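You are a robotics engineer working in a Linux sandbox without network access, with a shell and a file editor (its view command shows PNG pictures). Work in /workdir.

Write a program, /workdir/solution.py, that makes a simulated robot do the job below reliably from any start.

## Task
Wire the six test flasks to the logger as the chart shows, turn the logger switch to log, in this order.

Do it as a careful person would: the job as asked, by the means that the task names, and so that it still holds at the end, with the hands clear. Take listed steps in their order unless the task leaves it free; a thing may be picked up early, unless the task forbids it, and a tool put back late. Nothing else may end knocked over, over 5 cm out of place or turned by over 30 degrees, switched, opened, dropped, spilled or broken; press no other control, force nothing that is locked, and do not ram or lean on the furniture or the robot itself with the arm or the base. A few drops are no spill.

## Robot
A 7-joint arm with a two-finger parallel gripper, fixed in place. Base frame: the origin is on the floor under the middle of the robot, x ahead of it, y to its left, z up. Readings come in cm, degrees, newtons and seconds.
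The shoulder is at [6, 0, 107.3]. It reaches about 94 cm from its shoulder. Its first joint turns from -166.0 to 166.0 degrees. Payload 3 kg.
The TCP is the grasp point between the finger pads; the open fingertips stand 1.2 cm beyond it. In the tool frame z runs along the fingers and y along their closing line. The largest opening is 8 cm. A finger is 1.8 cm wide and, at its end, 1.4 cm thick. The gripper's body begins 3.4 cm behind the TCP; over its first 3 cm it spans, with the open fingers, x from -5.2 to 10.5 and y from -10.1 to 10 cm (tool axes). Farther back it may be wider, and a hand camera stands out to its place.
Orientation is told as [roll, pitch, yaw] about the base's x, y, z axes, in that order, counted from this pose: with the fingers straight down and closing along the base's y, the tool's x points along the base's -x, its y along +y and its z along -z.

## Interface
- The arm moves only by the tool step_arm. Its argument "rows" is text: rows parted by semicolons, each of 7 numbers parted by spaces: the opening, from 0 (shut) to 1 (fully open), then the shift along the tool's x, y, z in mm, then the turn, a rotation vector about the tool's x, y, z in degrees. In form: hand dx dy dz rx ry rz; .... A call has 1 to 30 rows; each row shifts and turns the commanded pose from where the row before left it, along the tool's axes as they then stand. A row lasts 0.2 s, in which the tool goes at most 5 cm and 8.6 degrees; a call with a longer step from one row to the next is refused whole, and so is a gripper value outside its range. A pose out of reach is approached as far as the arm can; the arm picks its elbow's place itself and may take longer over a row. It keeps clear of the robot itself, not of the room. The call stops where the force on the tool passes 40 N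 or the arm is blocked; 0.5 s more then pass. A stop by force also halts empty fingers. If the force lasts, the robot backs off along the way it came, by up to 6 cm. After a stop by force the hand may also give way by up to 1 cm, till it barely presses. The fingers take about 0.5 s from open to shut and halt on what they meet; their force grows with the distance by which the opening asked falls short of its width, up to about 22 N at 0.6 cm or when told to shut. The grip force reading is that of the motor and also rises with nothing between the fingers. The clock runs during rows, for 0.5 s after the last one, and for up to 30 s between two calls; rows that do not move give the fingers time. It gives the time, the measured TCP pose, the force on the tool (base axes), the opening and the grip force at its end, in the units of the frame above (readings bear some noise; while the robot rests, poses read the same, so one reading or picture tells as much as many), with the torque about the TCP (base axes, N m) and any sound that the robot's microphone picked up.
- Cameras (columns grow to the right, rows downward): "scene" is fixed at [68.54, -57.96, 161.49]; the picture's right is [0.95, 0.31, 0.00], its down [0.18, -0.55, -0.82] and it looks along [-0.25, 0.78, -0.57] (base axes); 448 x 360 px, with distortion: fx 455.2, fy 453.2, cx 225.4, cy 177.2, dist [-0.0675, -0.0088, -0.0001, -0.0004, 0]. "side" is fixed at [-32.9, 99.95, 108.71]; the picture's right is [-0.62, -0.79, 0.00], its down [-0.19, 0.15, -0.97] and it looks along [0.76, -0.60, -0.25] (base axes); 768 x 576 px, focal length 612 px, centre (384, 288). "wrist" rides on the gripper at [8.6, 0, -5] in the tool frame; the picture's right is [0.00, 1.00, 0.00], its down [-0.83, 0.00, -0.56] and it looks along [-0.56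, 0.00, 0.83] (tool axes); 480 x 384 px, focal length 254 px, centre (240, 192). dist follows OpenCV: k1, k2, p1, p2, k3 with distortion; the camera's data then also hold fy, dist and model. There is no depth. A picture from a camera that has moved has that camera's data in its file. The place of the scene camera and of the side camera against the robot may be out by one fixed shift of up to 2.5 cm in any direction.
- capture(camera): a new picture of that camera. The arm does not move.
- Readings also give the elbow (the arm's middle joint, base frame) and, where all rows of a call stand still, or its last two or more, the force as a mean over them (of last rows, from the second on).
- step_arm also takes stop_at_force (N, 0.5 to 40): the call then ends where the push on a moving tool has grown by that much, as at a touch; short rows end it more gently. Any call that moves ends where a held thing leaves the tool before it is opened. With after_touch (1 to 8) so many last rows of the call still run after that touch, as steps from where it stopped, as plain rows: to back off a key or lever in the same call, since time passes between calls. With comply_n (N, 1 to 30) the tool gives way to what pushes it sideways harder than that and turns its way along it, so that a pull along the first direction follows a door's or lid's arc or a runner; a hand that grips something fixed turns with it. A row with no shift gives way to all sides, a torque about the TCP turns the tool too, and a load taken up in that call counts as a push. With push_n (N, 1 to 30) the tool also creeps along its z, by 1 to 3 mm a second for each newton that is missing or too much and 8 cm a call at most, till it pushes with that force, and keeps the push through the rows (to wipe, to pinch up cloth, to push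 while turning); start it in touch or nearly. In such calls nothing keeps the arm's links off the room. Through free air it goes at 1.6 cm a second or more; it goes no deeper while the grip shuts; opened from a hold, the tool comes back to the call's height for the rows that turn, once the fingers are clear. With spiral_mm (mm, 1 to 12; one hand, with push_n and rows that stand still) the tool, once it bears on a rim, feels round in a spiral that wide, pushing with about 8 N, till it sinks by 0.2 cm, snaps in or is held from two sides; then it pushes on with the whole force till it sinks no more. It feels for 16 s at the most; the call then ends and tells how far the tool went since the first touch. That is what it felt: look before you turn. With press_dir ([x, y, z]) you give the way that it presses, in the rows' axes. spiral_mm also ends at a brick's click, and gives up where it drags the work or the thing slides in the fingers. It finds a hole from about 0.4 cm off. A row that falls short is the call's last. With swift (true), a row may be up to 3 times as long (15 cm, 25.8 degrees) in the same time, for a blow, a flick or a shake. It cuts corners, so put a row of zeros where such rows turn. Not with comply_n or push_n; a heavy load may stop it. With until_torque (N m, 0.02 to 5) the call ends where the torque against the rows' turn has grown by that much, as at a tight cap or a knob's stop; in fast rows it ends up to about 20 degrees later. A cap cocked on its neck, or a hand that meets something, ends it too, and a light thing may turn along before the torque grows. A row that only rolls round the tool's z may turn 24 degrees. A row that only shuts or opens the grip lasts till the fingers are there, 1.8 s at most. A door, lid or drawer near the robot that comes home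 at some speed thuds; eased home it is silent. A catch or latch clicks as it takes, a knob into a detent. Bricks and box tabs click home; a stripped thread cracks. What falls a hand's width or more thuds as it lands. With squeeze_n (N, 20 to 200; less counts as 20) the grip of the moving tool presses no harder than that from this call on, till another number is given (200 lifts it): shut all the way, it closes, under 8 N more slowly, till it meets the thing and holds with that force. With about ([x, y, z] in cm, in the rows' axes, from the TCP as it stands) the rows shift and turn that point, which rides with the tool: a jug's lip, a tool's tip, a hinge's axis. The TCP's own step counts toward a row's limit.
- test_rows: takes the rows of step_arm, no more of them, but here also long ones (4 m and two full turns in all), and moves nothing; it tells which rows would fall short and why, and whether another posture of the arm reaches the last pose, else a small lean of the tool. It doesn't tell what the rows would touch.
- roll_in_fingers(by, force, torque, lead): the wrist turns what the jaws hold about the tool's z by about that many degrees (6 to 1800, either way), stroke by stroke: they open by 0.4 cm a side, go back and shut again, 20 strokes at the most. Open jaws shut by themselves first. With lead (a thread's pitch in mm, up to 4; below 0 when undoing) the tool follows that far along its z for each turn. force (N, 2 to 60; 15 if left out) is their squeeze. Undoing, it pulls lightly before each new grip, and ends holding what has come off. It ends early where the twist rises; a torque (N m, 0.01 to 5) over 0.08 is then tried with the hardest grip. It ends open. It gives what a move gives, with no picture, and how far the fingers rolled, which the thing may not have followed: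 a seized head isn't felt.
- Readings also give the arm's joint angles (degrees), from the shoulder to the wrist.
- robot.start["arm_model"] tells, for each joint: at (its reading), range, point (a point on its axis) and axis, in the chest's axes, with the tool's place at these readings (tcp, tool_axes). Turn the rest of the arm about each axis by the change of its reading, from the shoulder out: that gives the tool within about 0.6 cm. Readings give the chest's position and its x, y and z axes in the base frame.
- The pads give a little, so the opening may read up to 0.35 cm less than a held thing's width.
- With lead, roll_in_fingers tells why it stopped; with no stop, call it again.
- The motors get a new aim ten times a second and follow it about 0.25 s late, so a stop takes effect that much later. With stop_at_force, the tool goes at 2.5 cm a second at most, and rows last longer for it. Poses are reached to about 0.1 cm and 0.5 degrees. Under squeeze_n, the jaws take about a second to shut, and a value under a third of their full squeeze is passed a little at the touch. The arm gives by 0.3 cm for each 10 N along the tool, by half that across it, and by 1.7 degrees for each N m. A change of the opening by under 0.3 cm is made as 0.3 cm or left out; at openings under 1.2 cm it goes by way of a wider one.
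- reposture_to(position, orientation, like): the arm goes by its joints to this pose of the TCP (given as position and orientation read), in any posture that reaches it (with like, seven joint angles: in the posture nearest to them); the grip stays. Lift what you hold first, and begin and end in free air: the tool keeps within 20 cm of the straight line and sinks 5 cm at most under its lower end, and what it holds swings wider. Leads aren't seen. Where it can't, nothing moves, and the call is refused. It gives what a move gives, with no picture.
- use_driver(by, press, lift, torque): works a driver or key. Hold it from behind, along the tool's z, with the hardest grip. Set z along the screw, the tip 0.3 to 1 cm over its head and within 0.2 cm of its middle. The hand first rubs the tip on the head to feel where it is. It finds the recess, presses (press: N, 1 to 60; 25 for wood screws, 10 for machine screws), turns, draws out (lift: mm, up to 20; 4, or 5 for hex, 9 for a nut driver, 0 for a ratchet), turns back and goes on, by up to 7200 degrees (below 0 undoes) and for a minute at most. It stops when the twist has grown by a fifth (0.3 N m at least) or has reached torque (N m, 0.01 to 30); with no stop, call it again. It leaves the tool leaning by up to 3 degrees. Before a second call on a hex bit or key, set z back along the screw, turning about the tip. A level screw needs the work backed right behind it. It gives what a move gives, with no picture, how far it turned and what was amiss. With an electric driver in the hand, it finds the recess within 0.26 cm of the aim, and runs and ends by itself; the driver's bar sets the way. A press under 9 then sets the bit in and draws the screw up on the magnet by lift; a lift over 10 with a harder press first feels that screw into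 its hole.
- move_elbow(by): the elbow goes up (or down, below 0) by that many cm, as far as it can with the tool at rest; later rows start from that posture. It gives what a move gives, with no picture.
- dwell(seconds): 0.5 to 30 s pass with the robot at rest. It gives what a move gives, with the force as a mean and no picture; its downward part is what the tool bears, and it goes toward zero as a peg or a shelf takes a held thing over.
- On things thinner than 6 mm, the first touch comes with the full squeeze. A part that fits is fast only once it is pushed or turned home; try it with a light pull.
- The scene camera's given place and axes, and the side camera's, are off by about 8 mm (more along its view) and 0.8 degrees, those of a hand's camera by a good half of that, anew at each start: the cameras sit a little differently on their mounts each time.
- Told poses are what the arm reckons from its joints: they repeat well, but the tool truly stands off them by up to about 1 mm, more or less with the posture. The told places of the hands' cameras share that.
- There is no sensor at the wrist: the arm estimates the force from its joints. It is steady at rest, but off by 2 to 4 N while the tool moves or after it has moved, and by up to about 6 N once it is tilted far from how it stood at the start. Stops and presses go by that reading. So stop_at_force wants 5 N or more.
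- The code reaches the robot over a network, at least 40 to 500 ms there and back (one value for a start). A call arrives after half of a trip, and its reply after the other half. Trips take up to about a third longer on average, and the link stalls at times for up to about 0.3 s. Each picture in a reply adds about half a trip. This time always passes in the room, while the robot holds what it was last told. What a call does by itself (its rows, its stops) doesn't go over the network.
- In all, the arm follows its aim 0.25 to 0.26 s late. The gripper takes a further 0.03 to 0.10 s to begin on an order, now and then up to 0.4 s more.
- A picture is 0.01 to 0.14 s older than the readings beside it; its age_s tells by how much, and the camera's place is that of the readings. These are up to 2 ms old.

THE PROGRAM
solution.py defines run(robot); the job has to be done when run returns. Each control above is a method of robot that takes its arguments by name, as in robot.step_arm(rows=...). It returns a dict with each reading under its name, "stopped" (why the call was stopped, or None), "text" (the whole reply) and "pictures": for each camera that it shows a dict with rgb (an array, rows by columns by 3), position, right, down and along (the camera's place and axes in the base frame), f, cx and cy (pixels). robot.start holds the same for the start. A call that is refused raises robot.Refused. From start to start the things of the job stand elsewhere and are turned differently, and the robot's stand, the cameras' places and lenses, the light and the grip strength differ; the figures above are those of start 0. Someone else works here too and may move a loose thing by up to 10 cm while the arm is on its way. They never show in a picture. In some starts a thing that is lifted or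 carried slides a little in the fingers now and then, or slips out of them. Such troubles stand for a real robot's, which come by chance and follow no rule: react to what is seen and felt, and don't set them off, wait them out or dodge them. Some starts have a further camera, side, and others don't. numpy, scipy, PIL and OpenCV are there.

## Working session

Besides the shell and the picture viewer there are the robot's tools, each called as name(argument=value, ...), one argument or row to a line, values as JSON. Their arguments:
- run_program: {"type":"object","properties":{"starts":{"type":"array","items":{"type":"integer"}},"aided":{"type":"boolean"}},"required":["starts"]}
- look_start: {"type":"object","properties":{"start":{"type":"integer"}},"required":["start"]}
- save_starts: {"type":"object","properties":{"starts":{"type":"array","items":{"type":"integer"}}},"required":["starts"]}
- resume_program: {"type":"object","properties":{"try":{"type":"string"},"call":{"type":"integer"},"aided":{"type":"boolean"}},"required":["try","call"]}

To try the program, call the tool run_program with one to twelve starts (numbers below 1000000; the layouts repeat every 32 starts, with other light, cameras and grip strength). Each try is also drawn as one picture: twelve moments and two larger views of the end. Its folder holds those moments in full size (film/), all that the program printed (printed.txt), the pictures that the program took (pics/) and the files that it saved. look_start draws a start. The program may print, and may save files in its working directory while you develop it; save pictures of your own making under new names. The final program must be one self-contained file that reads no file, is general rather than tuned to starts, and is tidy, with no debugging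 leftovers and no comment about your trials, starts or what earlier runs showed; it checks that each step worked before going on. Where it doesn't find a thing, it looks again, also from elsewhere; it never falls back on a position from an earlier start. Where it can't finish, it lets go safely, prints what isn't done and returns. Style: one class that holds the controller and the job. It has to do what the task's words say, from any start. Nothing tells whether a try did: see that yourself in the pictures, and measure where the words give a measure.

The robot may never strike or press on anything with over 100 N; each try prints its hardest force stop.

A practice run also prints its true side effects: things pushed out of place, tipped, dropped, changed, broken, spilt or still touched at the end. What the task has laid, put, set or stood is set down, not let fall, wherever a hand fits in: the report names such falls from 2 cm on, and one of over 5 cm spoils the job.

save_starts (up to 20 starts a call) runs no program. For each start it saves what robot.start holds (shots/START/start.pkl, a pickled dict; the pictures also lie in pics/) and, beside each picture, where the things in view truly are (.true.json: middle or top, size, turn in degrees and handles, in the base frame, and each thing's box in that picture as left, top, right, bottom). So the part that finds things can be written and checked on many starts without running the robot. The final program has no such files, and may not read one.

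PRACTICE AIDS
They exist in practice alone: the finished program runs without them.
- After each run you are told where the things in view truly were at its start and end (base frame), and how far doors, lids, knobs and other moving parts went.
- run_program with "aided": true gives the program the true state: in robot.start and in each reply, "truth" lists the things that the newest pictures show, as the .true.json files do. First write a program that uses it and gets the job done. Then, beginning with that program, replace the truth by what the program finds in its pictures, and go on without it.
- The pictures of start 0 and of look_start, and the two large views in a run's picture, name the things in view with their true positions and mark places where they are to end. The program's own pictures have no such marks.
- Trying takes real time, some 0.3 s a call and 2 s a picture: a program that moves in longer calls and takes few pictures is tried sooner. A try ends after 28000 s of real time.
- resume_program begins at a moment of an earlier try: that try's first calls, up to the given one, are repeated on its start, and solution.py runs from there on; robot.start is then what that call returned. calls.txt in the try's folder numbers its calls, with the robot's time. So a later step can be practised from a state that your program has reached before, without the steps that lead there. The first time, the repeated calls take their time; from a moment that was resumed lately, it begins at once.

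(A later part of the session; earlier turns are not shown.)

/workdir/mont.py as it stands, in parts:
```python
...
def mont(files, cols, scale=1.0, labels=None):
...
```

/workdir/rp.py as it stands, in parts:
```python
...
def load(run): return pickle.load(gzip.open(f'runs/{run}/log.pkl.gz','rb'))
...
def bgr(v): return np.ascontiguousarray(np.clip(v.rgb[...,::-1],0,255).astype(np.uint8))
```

```bash
cd /workdir && cat src/00_head.py src/10_motion.py src/20_camera.py src/30_rig.py
```

```text
"""Wire six test flasks to a logger as the chart shows, then turn the logger's switch to LOG.

Lengths are in cm and angles in degrees. Nearly everything is worked out in the rig frame: its
origin is on the bench under the middle of the logger's front, x points into the logger, y to
the left and z up.
"""
from types import SimpleNamespace

import cv2
import numpy as np
from scipy import ndimage
from scipy.optimize import least_squares, linear_sum_assignment
from scipy.spatial.transform import Rotation


def turn(axis, angle):
    return Rotation.from_euler(axis, angle, degrees=True).as_matrix()


def grid(xs, ys, zs):
    return np.array([(x, y, z) for x in xs for y in ys for z in zs], float)


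def ramp(value, low, high):
    return np.clip((value - low) / (high - low), 0, 1)


def wrap(angle):
    return (angle + 180) % 360 - 180


def sample(image, uv):
    """Bilinear values of an image at pixel places of any shape (..., 2)."""
    at = [uv[..., 1], uv[..., 0]]
    if image.ndim == 2:
        return ndimage.map_coordinates(image, at, order=1, mode='nearest')
    return np.stack([sample(image[..., k], uv) for k in range(image.shape[2])], -1)


class Stuck(Exception):
    """The job cannot be carried on."""


class Wirer:
    # The rig's dimensions.
    BENCH_HEIGHT = 73.0
    CHANNELS = grid([0], [10, 6, 2, -2, -6, -10], [3.93])
    FLASKS = grid([-0.05], [37, 28.5, 20, -20, -28.5, -37], [14.95])
    KNOB = np.array([6.0, 0.0, 11.2])
    # The robot's dimensions.
    SHOULDER = np.array([6.0, 0.0, 107.3])
    FINGERS_DOWN = np.diag([-1.0, 1.0, -1.0])
    TRAVEL_Z = 24.0

    def __init__(self, robot):
        self.robot = robot
        self.reading = robot.start
        self.origin, self.axes = np.zeros(3), np.eye(3)
        self.aim = self.measured()
        self.opening = robot.start['grip_width']
        self.mount = np.zeros(6)
        place, axes = self.camera_data(robot.start['pictures']['wrist'])
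        self.tool_in_camera = (self.aim[0] - place) @ axes, axes.T @ self.aim[1]

    # ---------------------------------------------------------------- motion

    def measured(self):
        """The TCP's place and axes in the base frame."""
        axes = Rotation.from_euler('xyz', self.reading['orientation'], degrees=True).as_matrix()
        return np.array(self.reading['position'], float), axes @ self.FINGERS_DOWN

    def tool(self):
        """The TCP's place and axes in the rig frame."""
        place, axes = self.measured()
        return (place - self.origin) @ self.axes, self.axes.T @ axes

    def hand(self, yaw=0.0, tilt=0.0, roll=0.0):
        """Tool axes in the rig frame; tilt swings the fingertips ahead, roll to the left."""
        return turn('z', yaw) @ turn('x', roll) @ turn('y', -tilt) @ self.FINGERS_DOWN

    def stretch(self, place, axes):
        """The least distance from shoulder to wrist that a tool pose needs."""
        flange = self.origin + self.axes @ (place - 20.7 * axes[:, 2]) - self.SHOULDER
        along = flange @ self.axes @ axes[:, 2]
        return np.hypot(np.sqrt(max(flange @ flange - along ** 2, 0)) - 8.8, along)

    def send(self, rows, **options):
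        """Runs rows of (shift in cm, turn), both in tool axes. Tells whether they all ran."""
        for first in range(0, len(rows), 30):
            part = rows[first:first + 30]
            text = '; '.join(' '.join(f'{v:.4f}' for v in (min(self.opening / 8, 1), *shift * 10, *rotation))
                             for shift, rotation in part)
            self.reading = self.robot.step_arm(rows=text, **options)
            place, axes = self.aim
            for shift, rotation in part:
                place = place + axes @ shift
                axes = axes @ Rotation.from_rotvec(rotation, degrees=True).as_matrix()
            self.aim = place, axes
            if self.reading['stopped']:
                self.aim = self.measured()
                return False
        return True

    def move(self, *poses, step=4.0, swing=7.0, **options):
        """Goes in straight lines through tool poses (place, axes) of the rig frame."""
        rows, (place, axes) = [], self.aim
        for goal, goal_axes in poses:
            goal, goal_axes = self.origin + self.axes @ np.asarray(goal, float), self.axes @ goal_axes
            rotation = Rotation.from_matrix(axes.T @ goal_axes).as_rotvec(degrees=True)
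            count = int(max(np.linalg.norm(goal - place) / step, np.linalg.norm(rotation) / swing)) + 1
            for k in range(count):
                now = axes @ Rotation.from_rotvec(rotation * k / count, degrees=True).as_matrix()
                rows.append((now.T @ (goal - place) / count, rotation / count))
            place, axes = goal, goal_axes
        return self.send(rows, **options)

    def shift(self, by, **options):
        """Shifts the commanded pose by a vector of the rig frame."""
        place, axes = self.aim
        return self.move(((place - self.origin) @ self.axes + by, self.axes.T @ axes), **options)

    def grip(self, opening):
        """Opens or shuts the fingers and tells how far apart they ended."""
        self.opening = opening
        self.send([(np.zeros(3), np.zeros(3))])
        return self.reading['grip_width']

    # ---------------------------------------------------------------- cameras

    @staticmethod
    def camera_data(picture):
        left, _, right = np.linalg.svd(np.array([picture[k] for k in ('right', 'down', 'along')], float).T)
        return np.array(picture['position'], float), left @ right

    def view(self, picture, on_hand=True):
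        """A picture with its camera's told pose and the fingers' opening."""
        rgb, (place, axes) = np.asarray(picture['rgb'], np.float32), self.camera_data(picture)
        return SimpleNamespace(
            rgb=rgb, grey=rgb.mean(2), place=place, axes=axes, on_hand=on_hand, dist=picture.get('dist'),
            focal=np.array([picture['f'], picture.get('fy', picture['f'])]),
            centre=np.array([picture['cx'], picture['cy']]) - 0.5, width=self.reading['grip_width'])

    def look(self, camera='wrist'):
        return self.view(self.robot.capture(camera=camera)['pictures'][camera], camera == 'wrist')

    def camera(self, view):
        """The camera's place and axes in the rig frame, with its mounting error taken out."""
        place, axes = view.place, view.axes
        if view.on_hand:
            place = place + axes @ self.mount[:3]
            axes = axes @ Rotation.from_rotvec(self.mount[3:], degrees=True).as_matrix()
        return (place - self.origin) @ self.axes, self.axes.T @ axes

    def tool_of(self, view):
        """The tool's pose in the rig frame when a picture was taken."""
        place, axes = self.tool_in_camera
        return (view.place + view.axes @ place - self.origin) @ self.axes, self.axes.T @ view.axes @ axes

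    def project(self, view, points):
        place, axes = self.camera(view)
        local = (points - place) @ axes
        flat = local[..., :2] / np.maximum(local[..., 2:], 0.5)
        if view.dist is not None:
            r2 = np.minimum((flat ** 2).sum(-1, keepdims=True), 1)
            flat = flat * (1 + view.dist[0] * r2 + view.dist[1] * r2 ** 2)
        return flat * view.focal + view.centre

    def pixels_per_cm(self, view, point):
        place, axes = self.camera(view)
        return view.focal[0] / max((point - place) @ axes[:, 2], 1)

    def on_plane(self, view, uv, axis, value):
        """Where the wrist camera's rays meet the plane on which one rig coordinate has a value."""
        place, axes = self.camera(view)
        flat = (np.asarray(uv, float) - view.centre) / view.focal
        rays = np.concatenate([flat, np.ones_like(flat[..., :1])], -1) @ axes.T
        return place + rays * ((value - place[axis]) / rays[..., axis])[..., None]

    @staticmethod
    def inside(view, uv, margin=0):
        size = np.array(view.grey.shape[::-1])
        return np.all((uv >= margin) & (uv <= size - 1 - margin), -1)

    # ---------------------------------------------------------------- finding the rig

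    def set_rig(self, pose):
        self.origin, self.axes = np.array(pose[:3], float), turn('z', pose[3])

    def rig_pose(self):
        return np.r_[self.origin, np.degrees(np.arctan2(self.axes[1, 0], self.axes[0, 0]))]

    def guess_rig(self, views):
        """The rig's pose, to a few cm: where its blue, light, dark and wooden parts fit best."""
        flasks, corners = self.FLASKS[:, 1], [-41, -33, -24, -16, 16, 24, 33, 41]
        parts = [(0, 2.0, np.r_[grid([-2.5], range(-40, 41, 5), [0]), grid([-1.2], range(-10, 11, 5), [0])]),
                 (0, 1.0, grid([-12, -20], range(-40, 41, 10), [0])),
                 (0, 0.5, grid([1, 6], [-44, 44], [0])),
                 (1, 2.0, np.r_[grid([1.5, 10.5], [-11.5, -6, 0, 6, 11.5], [8.2]),
                                grid([0], [-11.5, -4, 4, 11.5], [1.5])]),
                 (1, 1.0, grid([3], flasks, [8.5])),
                 (2, 2.0, np.r_[grid([1.2, 3.5], flasks, [17]), grid([2], flasks, [14])]),
                 (2, 0.4, grid([6], [0], [9.5])),
                 (3, 1.0, grid([-0.8], corners, [0.8]))]
        points = np.vstack([p for _, _, p in parts])
        kinds = np.concatenate([[kind] * len(p) for kind, _, p in parts])
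        weights = np.concatenate([[weight / len(p)] * len(p) for _, weight, p in parts])

        def materials(view, blur):
            log = np.log(view.rgb + 4)
            cold, level = log[..., 2] - log[..., 0], log.mean(2) - np.median(log.mean(2))
            return cv2.GaussianBlur(np.dstack([
                ramp(cold, 0.05, 0.2) * ramp(level, -1, -0.7),
                ramp(level, 0.1, 0.4) * ramp(np.abs(cold + 0.1), 0.45, 0.3),
                ramp(level, -0.25, -0.55) * ramp(np.abs(cold), 0.5, 0.35),
                ramp(cold, -0.4, -0.6)]), (0, 0), blur)

        def score(poses, maps):
            cos, sin = np.cos(np.radians(poses[:, 3:])), np.sin(np.radians(poses[:, 3:]))
            placed = poses[:, None, :3] + np.stack([cos * points[:, 0] - sin * points[:, 1],
                                                    sin * points[:, 0] + cos * points[:, 1],
                                                    0 * cos + points[:, 2]], -1)
            total = 0
            for view, found in zip(views, maps):
                uv = self.project(view, (placed - self.origin) @ self.axes)
                seen = self.inside(view, uv)
                pixel = np.rint(uv * seen[..., None]).astype(int)
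                total = total + ((found[pixel[..., 1], pixel[..., 0], kinds] - 0.4) * seen) @ weights
            return total

        ahead, aside, yaw = grid(np.arange(45, 96, 2.5), np.arange(-35, 36, 2.5), np.arange(-90, 91, 4)).T
        cos, sin = np.cos(np.radians(yaw)), np.sin(np.radians(yaw))
        poses = np.c_[ahead * cos - aside * sin, ahead * sin + aside * cos, 0 * yaw + self.BENCH_HEIGHT, yaw]
        maps = [materials(view, 3) for view in views]
        scores = np.concatenate([score(part, maps) for part in np.array_split(poses, 12)])
        poses = poses[np.argsort(-scores)[:30]]
        maps, random = [materials(view, 1.2) for view in views], np.random.default_rng(0)
        for spread in (1.5, 1, 0.7, 0.5, 0.3):
            near = np.repeat(poses, 30, 0) + random.normal(size=(900, 4)) * spread * [1, 1, 0, 1.5]
            poses = np.vstack([poses, near])
            poses = poses[np.argsort(-score(poses, maps))[:30]]
        return poses[:10].mean(0)

    @staticmethod
    def dot_map(view, radius):
        """How much darker each spot of this radius is than all of its surroundings."""
        smooth = cv2.GaussianBlur(view.grey, (0, 0), max(0.35 * radius, 0.5))
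        reach = 1.7 * radius + 1.2
        rows, columns = np.mgrid[-int(reach) - 1:int(reach) + 2, -int(reach) - 1:int(reach) + 2]
        around = cv2.erode(smooth, (np.abs(np.hypot(rows, columns) - reach) < 0.6).astype(np.uint8))
        return (around - smooth) / (around + 8)

    @staticmethod
    def dot_centre(view, uv, radius):
        """The middle of a dark spot to a fraction of a pixel."""
        reach = int(1.6 * radius + 2)
        rows, columns = np.mgrid[-reach:reach + 1, -reach:reach + 1]
        offsets = np.dstack([columns, rows]).astype(float)
        for _ in range(4):
            patch = sample(view.grey, uv + offsets)
            dark = np.maximum(0.5 * (np.percentile(patch, 60) + patch.min()) + 2 - patch, 0)
            dark *= np.hypot(rows, columns) < 1.5 * radius + 1
            uv = uv + np.tensordot(dark, offsets, 2) / max(dark.sum(), 1e-6)
        return uv

    def find_channels(self, view, slack):
        """Pixel places of the logger's six sockets, sought within slack cm of where they are believed to be."""
        radius = 0.25 * self.pixels_per_cm(view, self.CHANNELS.mean(0))
        dots = self.dot_map(view, radius)
        rows, columns = np.nonzero((dots > 0.06) & (dots >= cv2.dilate(dots, np.ones((5, 5), np.uint8))))
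        uv, strength = np.c_[columns, rows].astype(float), dots[rows, columns]
        places = self.on_plane(view, uv, 2, self.CHANNELS[0, 2])
        ends = [np.flatnonzero(np.linalg.norm(places - end, axis=1) < slack) for end in self.CHANNELS[[0, -1]]]
        best, best_score = None, 0
        for first in ends[0]:
            for last in ends[1]:
                if abs(np.linalg.norm(places[first] - places[last]) - 20) > 2:
                    continue
                gaps = np.linalg.norm(np.linspace(places[first], places[last], 6)[:, None] - places, axis=2)
                chosen = gaps.argmin(1)
                score = np.sum(strength[chosen] * ramp(gaps.min(1), 0.6, 0.1))
                if gaps.min(1).max() < 0.4 and score > best_score:
                    best, best_score = chosen, score
        return None if best is None else np.array([self.dot_centre(view, uv[k], radius) for k in best])

    def pad_edges(self, view):
        """Points on the edges between the dark pads and the light fingers, in the rig frame, each
        with a point just beside it on the light side."""
        points = []
        for side in (-1, 1):
            points += [(0.84, side * (view.width / 2 + 0.795), z) for z in np.linspace(-0.4, 0.7, 12)]
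            points += [(x, side * (view.width / 2 + 0.675), -0.55) for x in np.linspace(-0.65, 0.65, 12)]
        points = np.array(points)
        ways = np.tile(np.repeat([[0, 0, 0.1], [0.1, 0, 0]], 12, 0), (2, 1))
        place, axes = self.tool_of(view)
        points, ways = place + points @ axes.T, ways @ axes.T
        along = self.project(view, points + ways) - self.project(view, points)
        normals = along[:, ::-1] * [1, -1] / np.linalg.norm(along, axis=1, keepdims=True)
        return points, normals * (np.sign(normals[:, 0]) * np.repeat([-1, 1], 24))[:, None]

    def find_pads(self, view):
        """Where the pads' edges lie in a picture: pixel places and the edges' normals."""
        points, normals = self.pad_edges(view)
        log = cv2.GaussianBlur(np.log(view.grey + 8), (0, 0), 0.8)
        best = np.zeros(3)
        for steps in (np.arange(-1.3, 1.31, 0.1), np.arange(-0.1, 0.11, 0.025)):
            shifts = best + grid(steps, steps, steps)
            uv = self.project(view, points + shifts[:, None])
            contrast = np.minimum(sample(log, uv + 2 * normals) - sample(log, uv - 2 * normals), 0.7)
            best = shifts[contrast.sum(1).argmax()]
        uv, across = self.project(view, points + best), np.arange(-4, 4.1, 0.25)
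        slope = np.gradient(sample(view.grey, uv[:, None] + across[:, None] * normals[:, None]), axis=1)
        slope = np.maximum(slope - 0.3 * slope.max(1, keepdims=True), 0) + 1e-9
        return uv + normals * (slope @ across / slope.sum(1))[:, None], normals

    def adjust(self, sightings, pads):
        """Fits the rig's pose and the wrist camera's mounting error to all that was seen."""
        def misfit(values):
            self.set_rig(values[:4])
            self.mount = values[4:]
            parts = [(self.project(view, self.CHANNELS) - uv).ravel() for view, uv in sightings]
            for view, (uv, normals) in pads:
                parts.append(((self.project(view, self.pad_edges(view)[0]) - uv) * normals).sum(1))
            return np.concatenate(parts + [self.mount * 0.4, [0.1 * (values[2] - self.BENCH_HEIGHT)]])

        fit = least_squares(misfit, np.r_[self.rig_pose(), self.mount], loss='soft_l1', f_scale=0.5)
        return np.sqrt(np.mean(misfit(fit.x) ** 2))

    def find_rig(self):
        """Locates the rig and calibrates the wrist camera on the logger's sockets and the finger pads."""
        views = [self.view(self.robot.start['pictures'][name], name == 'wrist') for name in ('scene', 'wrist')]
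        stations = [((-12, 0, 22), 0, 20), ((-8, 0, 13), 0, 18), ((-9, 6, 17), -20, 8),
                    ((-9, -6, 17), 20, 8), ((-6, 0, 21), 0, 8)]
        self.grip(8)
        for attempt in range(4):
            self.set_rig(self.guess_rig(views))
            sightings, pads = [], []
            for place, yaw, tilt in stations:
                back = [-2 * attempt, 3 * (attempt % 2), attempt] if not sightings else np.zeros(3)
                self.move((np.add(place, back), self.hand(yaw, tilt)))
                view = self.look()
                uv = self.find_channels(view, 2 if sightings else 8)
                if uv is not None:
                    sightings.append((view, uv))
                    if len(pads) < 3:
                        pads.append((view, self.find_pads(view)))
                    error = self.adjust(sightings, pads)
                elif not sightings:
                    break
            if len(sightings) >= 3 and error < 1:
                return sightings
            self.mount = np.zeros(6)
            self.move(((-25, 10 * (-1) ** attempt, 38), self.hand()))
            views = [self.look('scene'), self.look()]
        raise Stuck('the logger was not found')
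```

```bash
cd /workdir && cat src/dev.py src/main_survey.py src/main_probe.py build.sh rp.py mont.py; ls; ls runs
```

```text
class Recorder:
    """Development only: records every call and reply."""
    def __init__(self, robot):
        self._r = robot; self.start = robot.start; self.Refused = robot.Refused; self.log = []
    def __getattr__(self, name):
        def call(**k):
            try:
                r = getattr(self._r, name)(**k)
            except self._r.Refused as e:
                self.log.append((name, k, ('refused', str(e)))); raise
            self.log.append((name, k, r))
            if r.get('stopped'): print('   [stop #%d]' % len(self.log), r['stopped'][:110])
            return r
        return call
    def save(self):
        import pickle, gzip
        with gzip.open('log.pkl.gz', 'wb', compresslevel=1) as f:
            pickle.dump((self.start, self.log), f)

def run(robot):
    rec = Recorder(robot)
    try:
        w = Wirer(rec)
        s = w.find_rig()
        print('rig', w.rig_pose().round(2), 'mount', w.mount.round(2), len(s), 'res', np.round([np.abs(w.project(v, w.CHANNELS) - uv).max() for v, uv in s], 2), 'J', w.reading['joint angles'])
        for p, t in (((-6, 0, 28), 38), ((-14, 33, 24), -8), ((-14, 0, 24), -8), ((-14, -33, 24), -8), ((2, 0, 22), 8)):
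            if t == 8: w.move(((-10, 0, 24), w.hand(0, 0)))
            ok = w.move((p, w.hand(0, t))); w.look()
            print(p, ok, (w.tool()[0] - p).round(2), round(w.stretch(np.array(p), w.hand(0, t)), 1), w.reading['joint angles'])
    finally:
        rec.save()

def run(robot):
    rec = Recorder(robot); f = open('dbg.txt', 'w')
    def P(*a): print(*a, file=f, flush=True)
    try:
        w = Wirer(rec); w.find_rig()
        w.grip(0)
        for y, z, t in ((0, 2.0, 0), (0, 2.0, 12), (0, 2.0, 20), (0, 4.7, 0), (10, 4.7, 12), (28, 2.0, 0), (28, 2.0, 12), (28.5, 15.7, 0), (28.5, 15.7, 12)):
            w.move(((-8, y, 20), w.hand(0, t))); w.move(((-7, y, z), w.hand(0, t)), step=2)
            w.move(((-0.5, y, z), w.hand(0, t)), step=0.25, stop_at_force=6)
            P('touch', y, z, t, w.tool()[0].round(2), w.reading['force'], w.reading['stopped'] is not None)
            w.move(((-7, y, z), w.hand(0, t)), ((-8, y, 20), w.hand(0, t)))
        for t in (0, 12, 20, 28, 36):
            w.move(((-3.5, -52, 20), w.hand(0, t)) if t == 0 else ((-3.5, -50, 8), w.hand(0, t))); w.move(((-3.5, -50, 4.5), w.hand(0, t)))
            w.move(((-3.5, -50, 0.5), w.hand(0, t)), step=0.2, stop_at_force=5)
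            P('down', t, w.tool()[0].round(2), w.reading['force'], w.reading['moment'])
            w.move(((-3.5, -50, 8), w.hand(0, t)))
        w.move(((-8, -50, 24), w.hand(0, 0)), ((-8, 0, 24), w.hand(0, 0)), ((6, 0, 18), w.hand(0, 0)))
        w.look()
        w.move(((6, 0, 14), w.hand(0, 0))); w.move(((6, 0, 10), w.hand(0, 0)), step=0.2, stop_at_force=5)
        P('knob top', w.tool()[0].round(2))
        w.move(((6, 0, 15), w.hand(0, 0))); w.look(); w.grip(3)
        for k in range(4):
            w.reading = rec.dwell(seconds=0.5); P('dwell', w.reading['position'], w.reading['orientation'])
        w.move(((6, 0, 11.2), w.hand(0, 0)), step=0.5, stop_at_force=6); w.look()
        P('grip', w.grip(0), w.tool()[0].round(2), w.reading['force'])
        for a in range(10, 111, 10):
            ok = w.move(((6, 0, 11.2), w.hand(-a, 0)), swing=5, until_torque=0.6)
            P(a, ok, w.tool()[0].round(2), w.reading['orientation'], w.reading['force'], w.reading['moment'], w.reading['grip_width'], [(k, v) for k, v in w.reading.items() if 'sound' in k or 'hear' in k], [l for l in w.reading['text'].split('\n') if 'click' in l])
            if a == 90: w.look('side')
            if not ok: break
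        P(w.reading['text'])
        w.grip(3); w.shift([0, 0, 6]); w.move(((2, 0, 20), w.hand(0, 0))); w.look()
    finally:
        rec.save()
#!/bin/bash
# build.sh main  -> solution.py
cd /workdir
if [ "$1" = final ]; then cat src/[0-9]*.py src/main_final.py > solution.py
else cat src/[0-9]*.py src/dev.py src/main_$1.py > solution.py; fi
cat src/[0-9]*.py > core.py
python3 -m py_compile solution.py
import pickle,gzip,numpy as np,cv2
from types import SimpleNamespace
from core import *
from mont import mont
def load(run): return pickle.load(gzip.open(f'runs/{run}/log.pkl.gz','rb'))
class End(BaseException): pass
class Replay:
    class Refused(Exception): pass
    def __init__(s,run): s.start,s.log=load(run); s.i=0
    def __getattr__(s,name):
        def call(**k):
            if s.i>=len(s.log): raise End('end of log')
            n,kk,r=s.log[s.i]
            if n!=name: raise End(f'diverged at {s.i}: {name} vs {n}')
            s.i+=1
            if isinstance(r,tuple): raise s.Refused(r[1])
            return r
        return call
def views(run,w=None):
    start,log=load(run); w=w or Wirer(SimpleNamespace(start=start)); out=[]
    for i,(n,k,r) in enumerate(log):
        if isinstance(r,tuple): continue
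        if n=='capture':
            v=w.view(r['pictures'][k['camera']]); v.on_hand=k['camera']=='wrist'; v.call=i+1; v.truth=r.get('truth'); out.append(v)
        else: w.reading=r
    return w,out
def calibrated(run):
    r=Replay(run); w=Wirer(r); w.sightings=w.find_rig(); n=r.i
    w,vs=views(run,w)
    return w,[v for v in vs if v.call>n]
def truth_plugs(s,w):
    import json
    seen={}
    for c in ['scene','wrist','side']:
        for th in json.load(open(f'shots/{s%32}/pics/000_{c}.true.json'))['things']:
            if 'plug' in th['name']: seen[tuple(th['centre'])]=(th['name'].split()[0],(np.array(th['centre'])-w.origin)@w.axes,wrap(th['yaw']+90-w.rig_pose()[3]))
    return list(seen.values())
def bgr(v): return np.ascontiguousarray(np.clip(v.rgb[...,::-1],0,255).astype(np.uint8))
import sys, cv2, numpy as np
def mont(files, cols, scale=1.0, labels=None):
    ims=[]
    for i,f in enumerate(files):
        im=cv2.imread(f) if isinstance(f,str) else f.copy()
        if scale!=1: im=cv2.resize(im,None,fx=scale,fy=scale,interpolation=cv2.INTER_CUBIC if scale>1 else cv2.INTER_AREA)
        if labels: cv2.putText(im,str(labels[i]),(4,16),0,0.55,(0,255,255),2)
        ims.append(im)
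    h=max(i.shape[0] for i in ims); w=max(i.shape[1] for i in ims)
    rows=(len(ims)+cols-1)//cols
    out=np.zeros((rows*h,cols*w,3),np.uint8)
    for i,im in enumerate(ims):
        r,c=divmod(i,cols); out[r*h:r*h+im.shape[0],c*w:c*w+im.shape[1]]=im
    return out
if __name__=='__main__':
    out,cols,scale=sys.argv[1],int(sys.argv[2]),float(sys.argv[3])
    fs=sys.argv[4:]
    cv2.imwrite(out,mont(fs,cols,scale,[f[-28:] for f in fs]))
D.pkl
__pycache__
ba0.pkl
ba0.py
build.sh
coarse0.py
core.py
fix0.pkl
lib0.py
mont.py
pics
rp.py
runs
shots
solution.py
src
start0
t1.py
t2.py
t3.py
t4.py
t5.py
t6.py
t7.py
v
003_start1
004_start1
005_start0
005_start12
005_start13
005_start16
005_start18
005_start2
005_start22
005_start23
005_start29
005_start30
005_start6
005_start9
006_start7
```

```bash
cd /workdir && python3 mont.py v/knob.png 2 1.3 runs/006_start7/pics/091_wrist.png runs/006_start7/pics/096_wrist.png runs/006_start7/pics/104_wrist.png runs/006_start7/pics/122_wrist.png; python3 - <<'E'
from rp import *
st,log=load('006_start7')
seen=set()
for i,(n,k,r) in enumerate(log):
    if not isinstance(r,tuple) and r.get('stopped'):
        print(i+1,{a:b for a,b in k.items() if a!='rows'},r['stopped'])
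print(list(log[-3][2].keys()))
E
```

```text
15 {'stop_at_force': 6} stopped in row 9: the force on the tool changed by as much as was asked; the commanded pose now lies on the row's line, as far along as the tool got
19 {'stop_at_force': 6} stopped in row 13: the force on the tool changed by as much as was asked; the commanded pose now lies on the row's line, as far along as the tool got
23 {'stop_at_force': 6} stopped in row 17: the force on the tool changed by as much as was asked; the commanded pose now lies on the row's line, as far along as the tool got
27 {'stop_at_force': 6} stopped in row 23: the force on the tool changed by as much as was asked; the commanded pose now lies on the row's line, as far along as the tool got
31 {'stop_at_force': 6} stopped in row 26: the force on the tool changed by as much as was asked; the commanded pose now lies on the row's line, as far along as the tool got
35 {'stop_at_force': 6} stopped in row 11: the force on the tool changed by as much as was asked; the commanded pose now lies on the row's line, as far along as the tool got
39 {'stop_at_force': 6} stopped in row 16: the force on the tool changed by as much as was asked; the commanded pose now lies on the row's line, as far along as the tool got
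43 {'stop_at_force': 6} stopped in row 26: the force on the tool changed by as much as was asked; the commanded pose now lies on the row's line, as far along as the tool got
47 {'stop_at_force': 6} stopped in row 26: the force on the tool changed by as much as was asked; the commanded pose now lies on the row's line, as far along as the tool got
51 {'stop_at_force': 5} stopped in row 17: the arm was blocked; the commanded pose is now the measured one
55 {'stop_at_force': 5} stopped in row 18: the force on the tool changed by as much as was asked; the commanded pose now lies on the row's line, as far along as the tool got
59 {'stop_at_force': 5} stopped in row 18: the force on the tool changed by as much as was asked; the commanded pose now lies on the row's line, as far along as the tool got
63 {'stop_at_force': 5} stopped in row 17: the force on the tool changed by as much as was asked; the commanded pose now lies on the row's line, as far along as the tool got
67 {'stop_at_force': 5} stopped in row 17: the force on the tool changed by as much as was asked; the commanded pose now lies on the row's line, as far along as the tool got
72 {'stop_at_force': 5} stopped in row 11: the force on the tool changed by as much as was asked; the commanded pose now lies on the row's line, as far along as the tool got
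93 {'until_torque': 0.6} stopped in row 2: the torque grew by the amount asked; the commanded pose is now the measured one
['stopped', 'text', 'time', 'position', 'orientation', 'force', 'moment', 'grip_width', 'grip_force', 'joint angles', 'elbow', "joints allow a turn about the tool's z of", 'chest position', 'chest axes', 'stops so far', 'pictures']
```

View /workdir/v/knob.png

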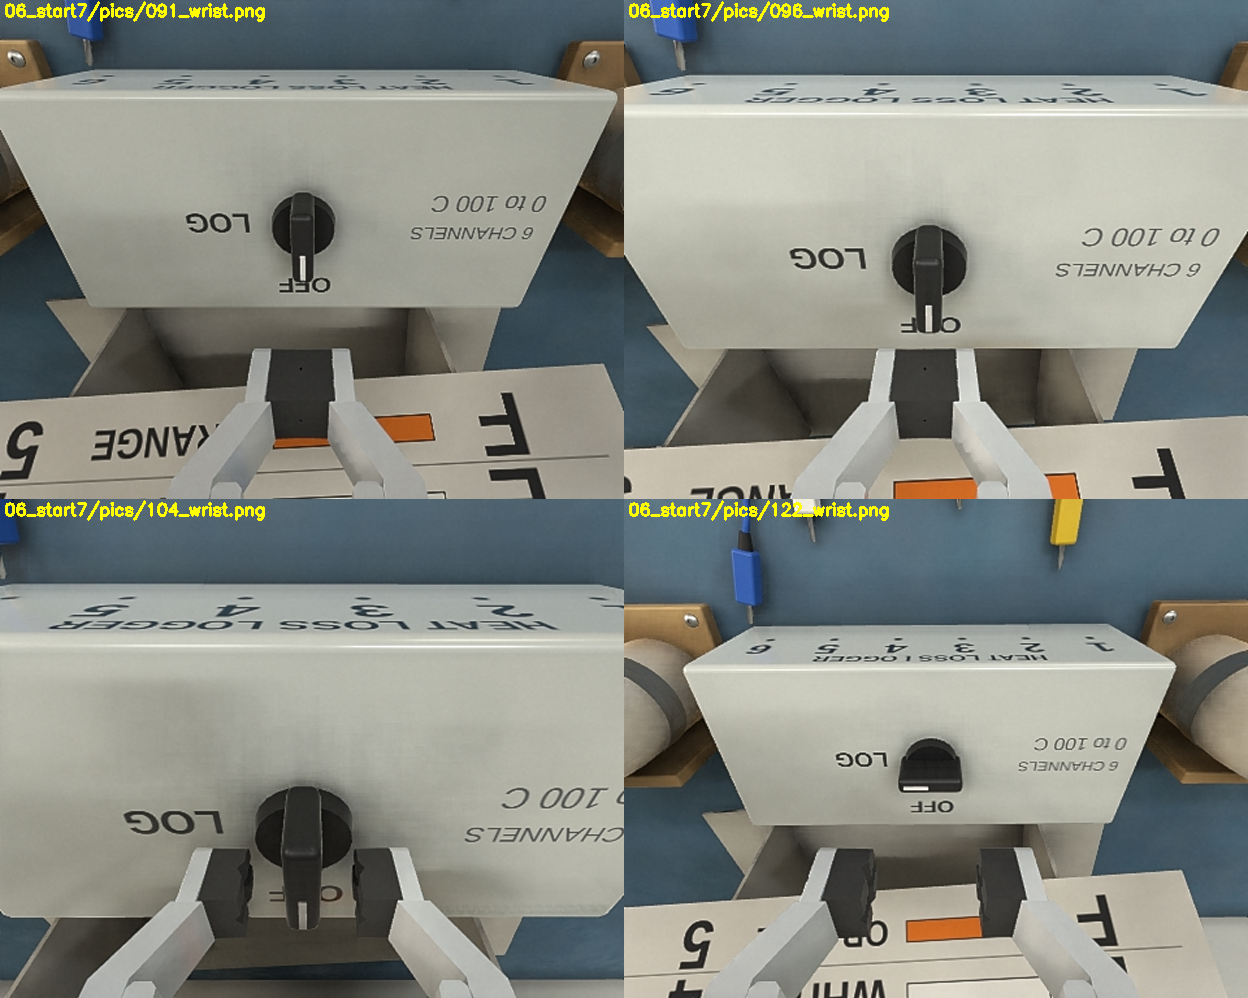

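View /workdir/runs/006_start7/pics/116_side.png

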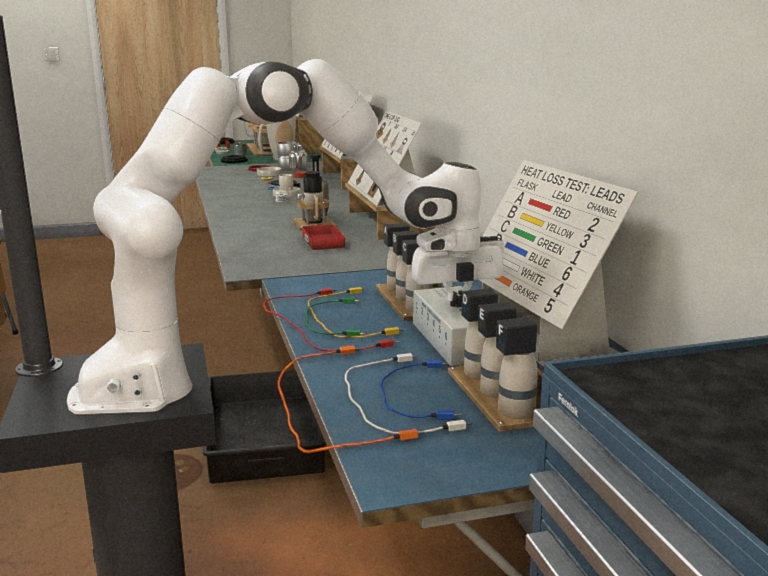

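```bash
cd /workdir
python3 - <<'E'
from rp import *
D=pickle.load(open('D.pkl','rb'))
ims=[]
for s in (0,22,29):
    w,vs=D[s]
    ims+= [bgr(vs[3]),bgr(vs[2]),bgr(vs[1])]
cv2.imwrite('v/a.png',mont(ims,3,1.0))
E
ls runs/004_start1/pics | grep png
```

```text
000_scene.png
000_side.png
000_wrist.png
004_wrist.png
008_wrist.png
009_side.png
011_wrist.png
013_wrist.png
015_wrist.png
018_wrist.png
020_wrist.png
021_side.png
024_wrist.png
027_wrist.png
031_wrist.png
034_wrist.png
037_wrist.png
041_wrist.png
042_wrist.png
043_side.png
045_wrist.png
047_wrist.png
048_side.png
```

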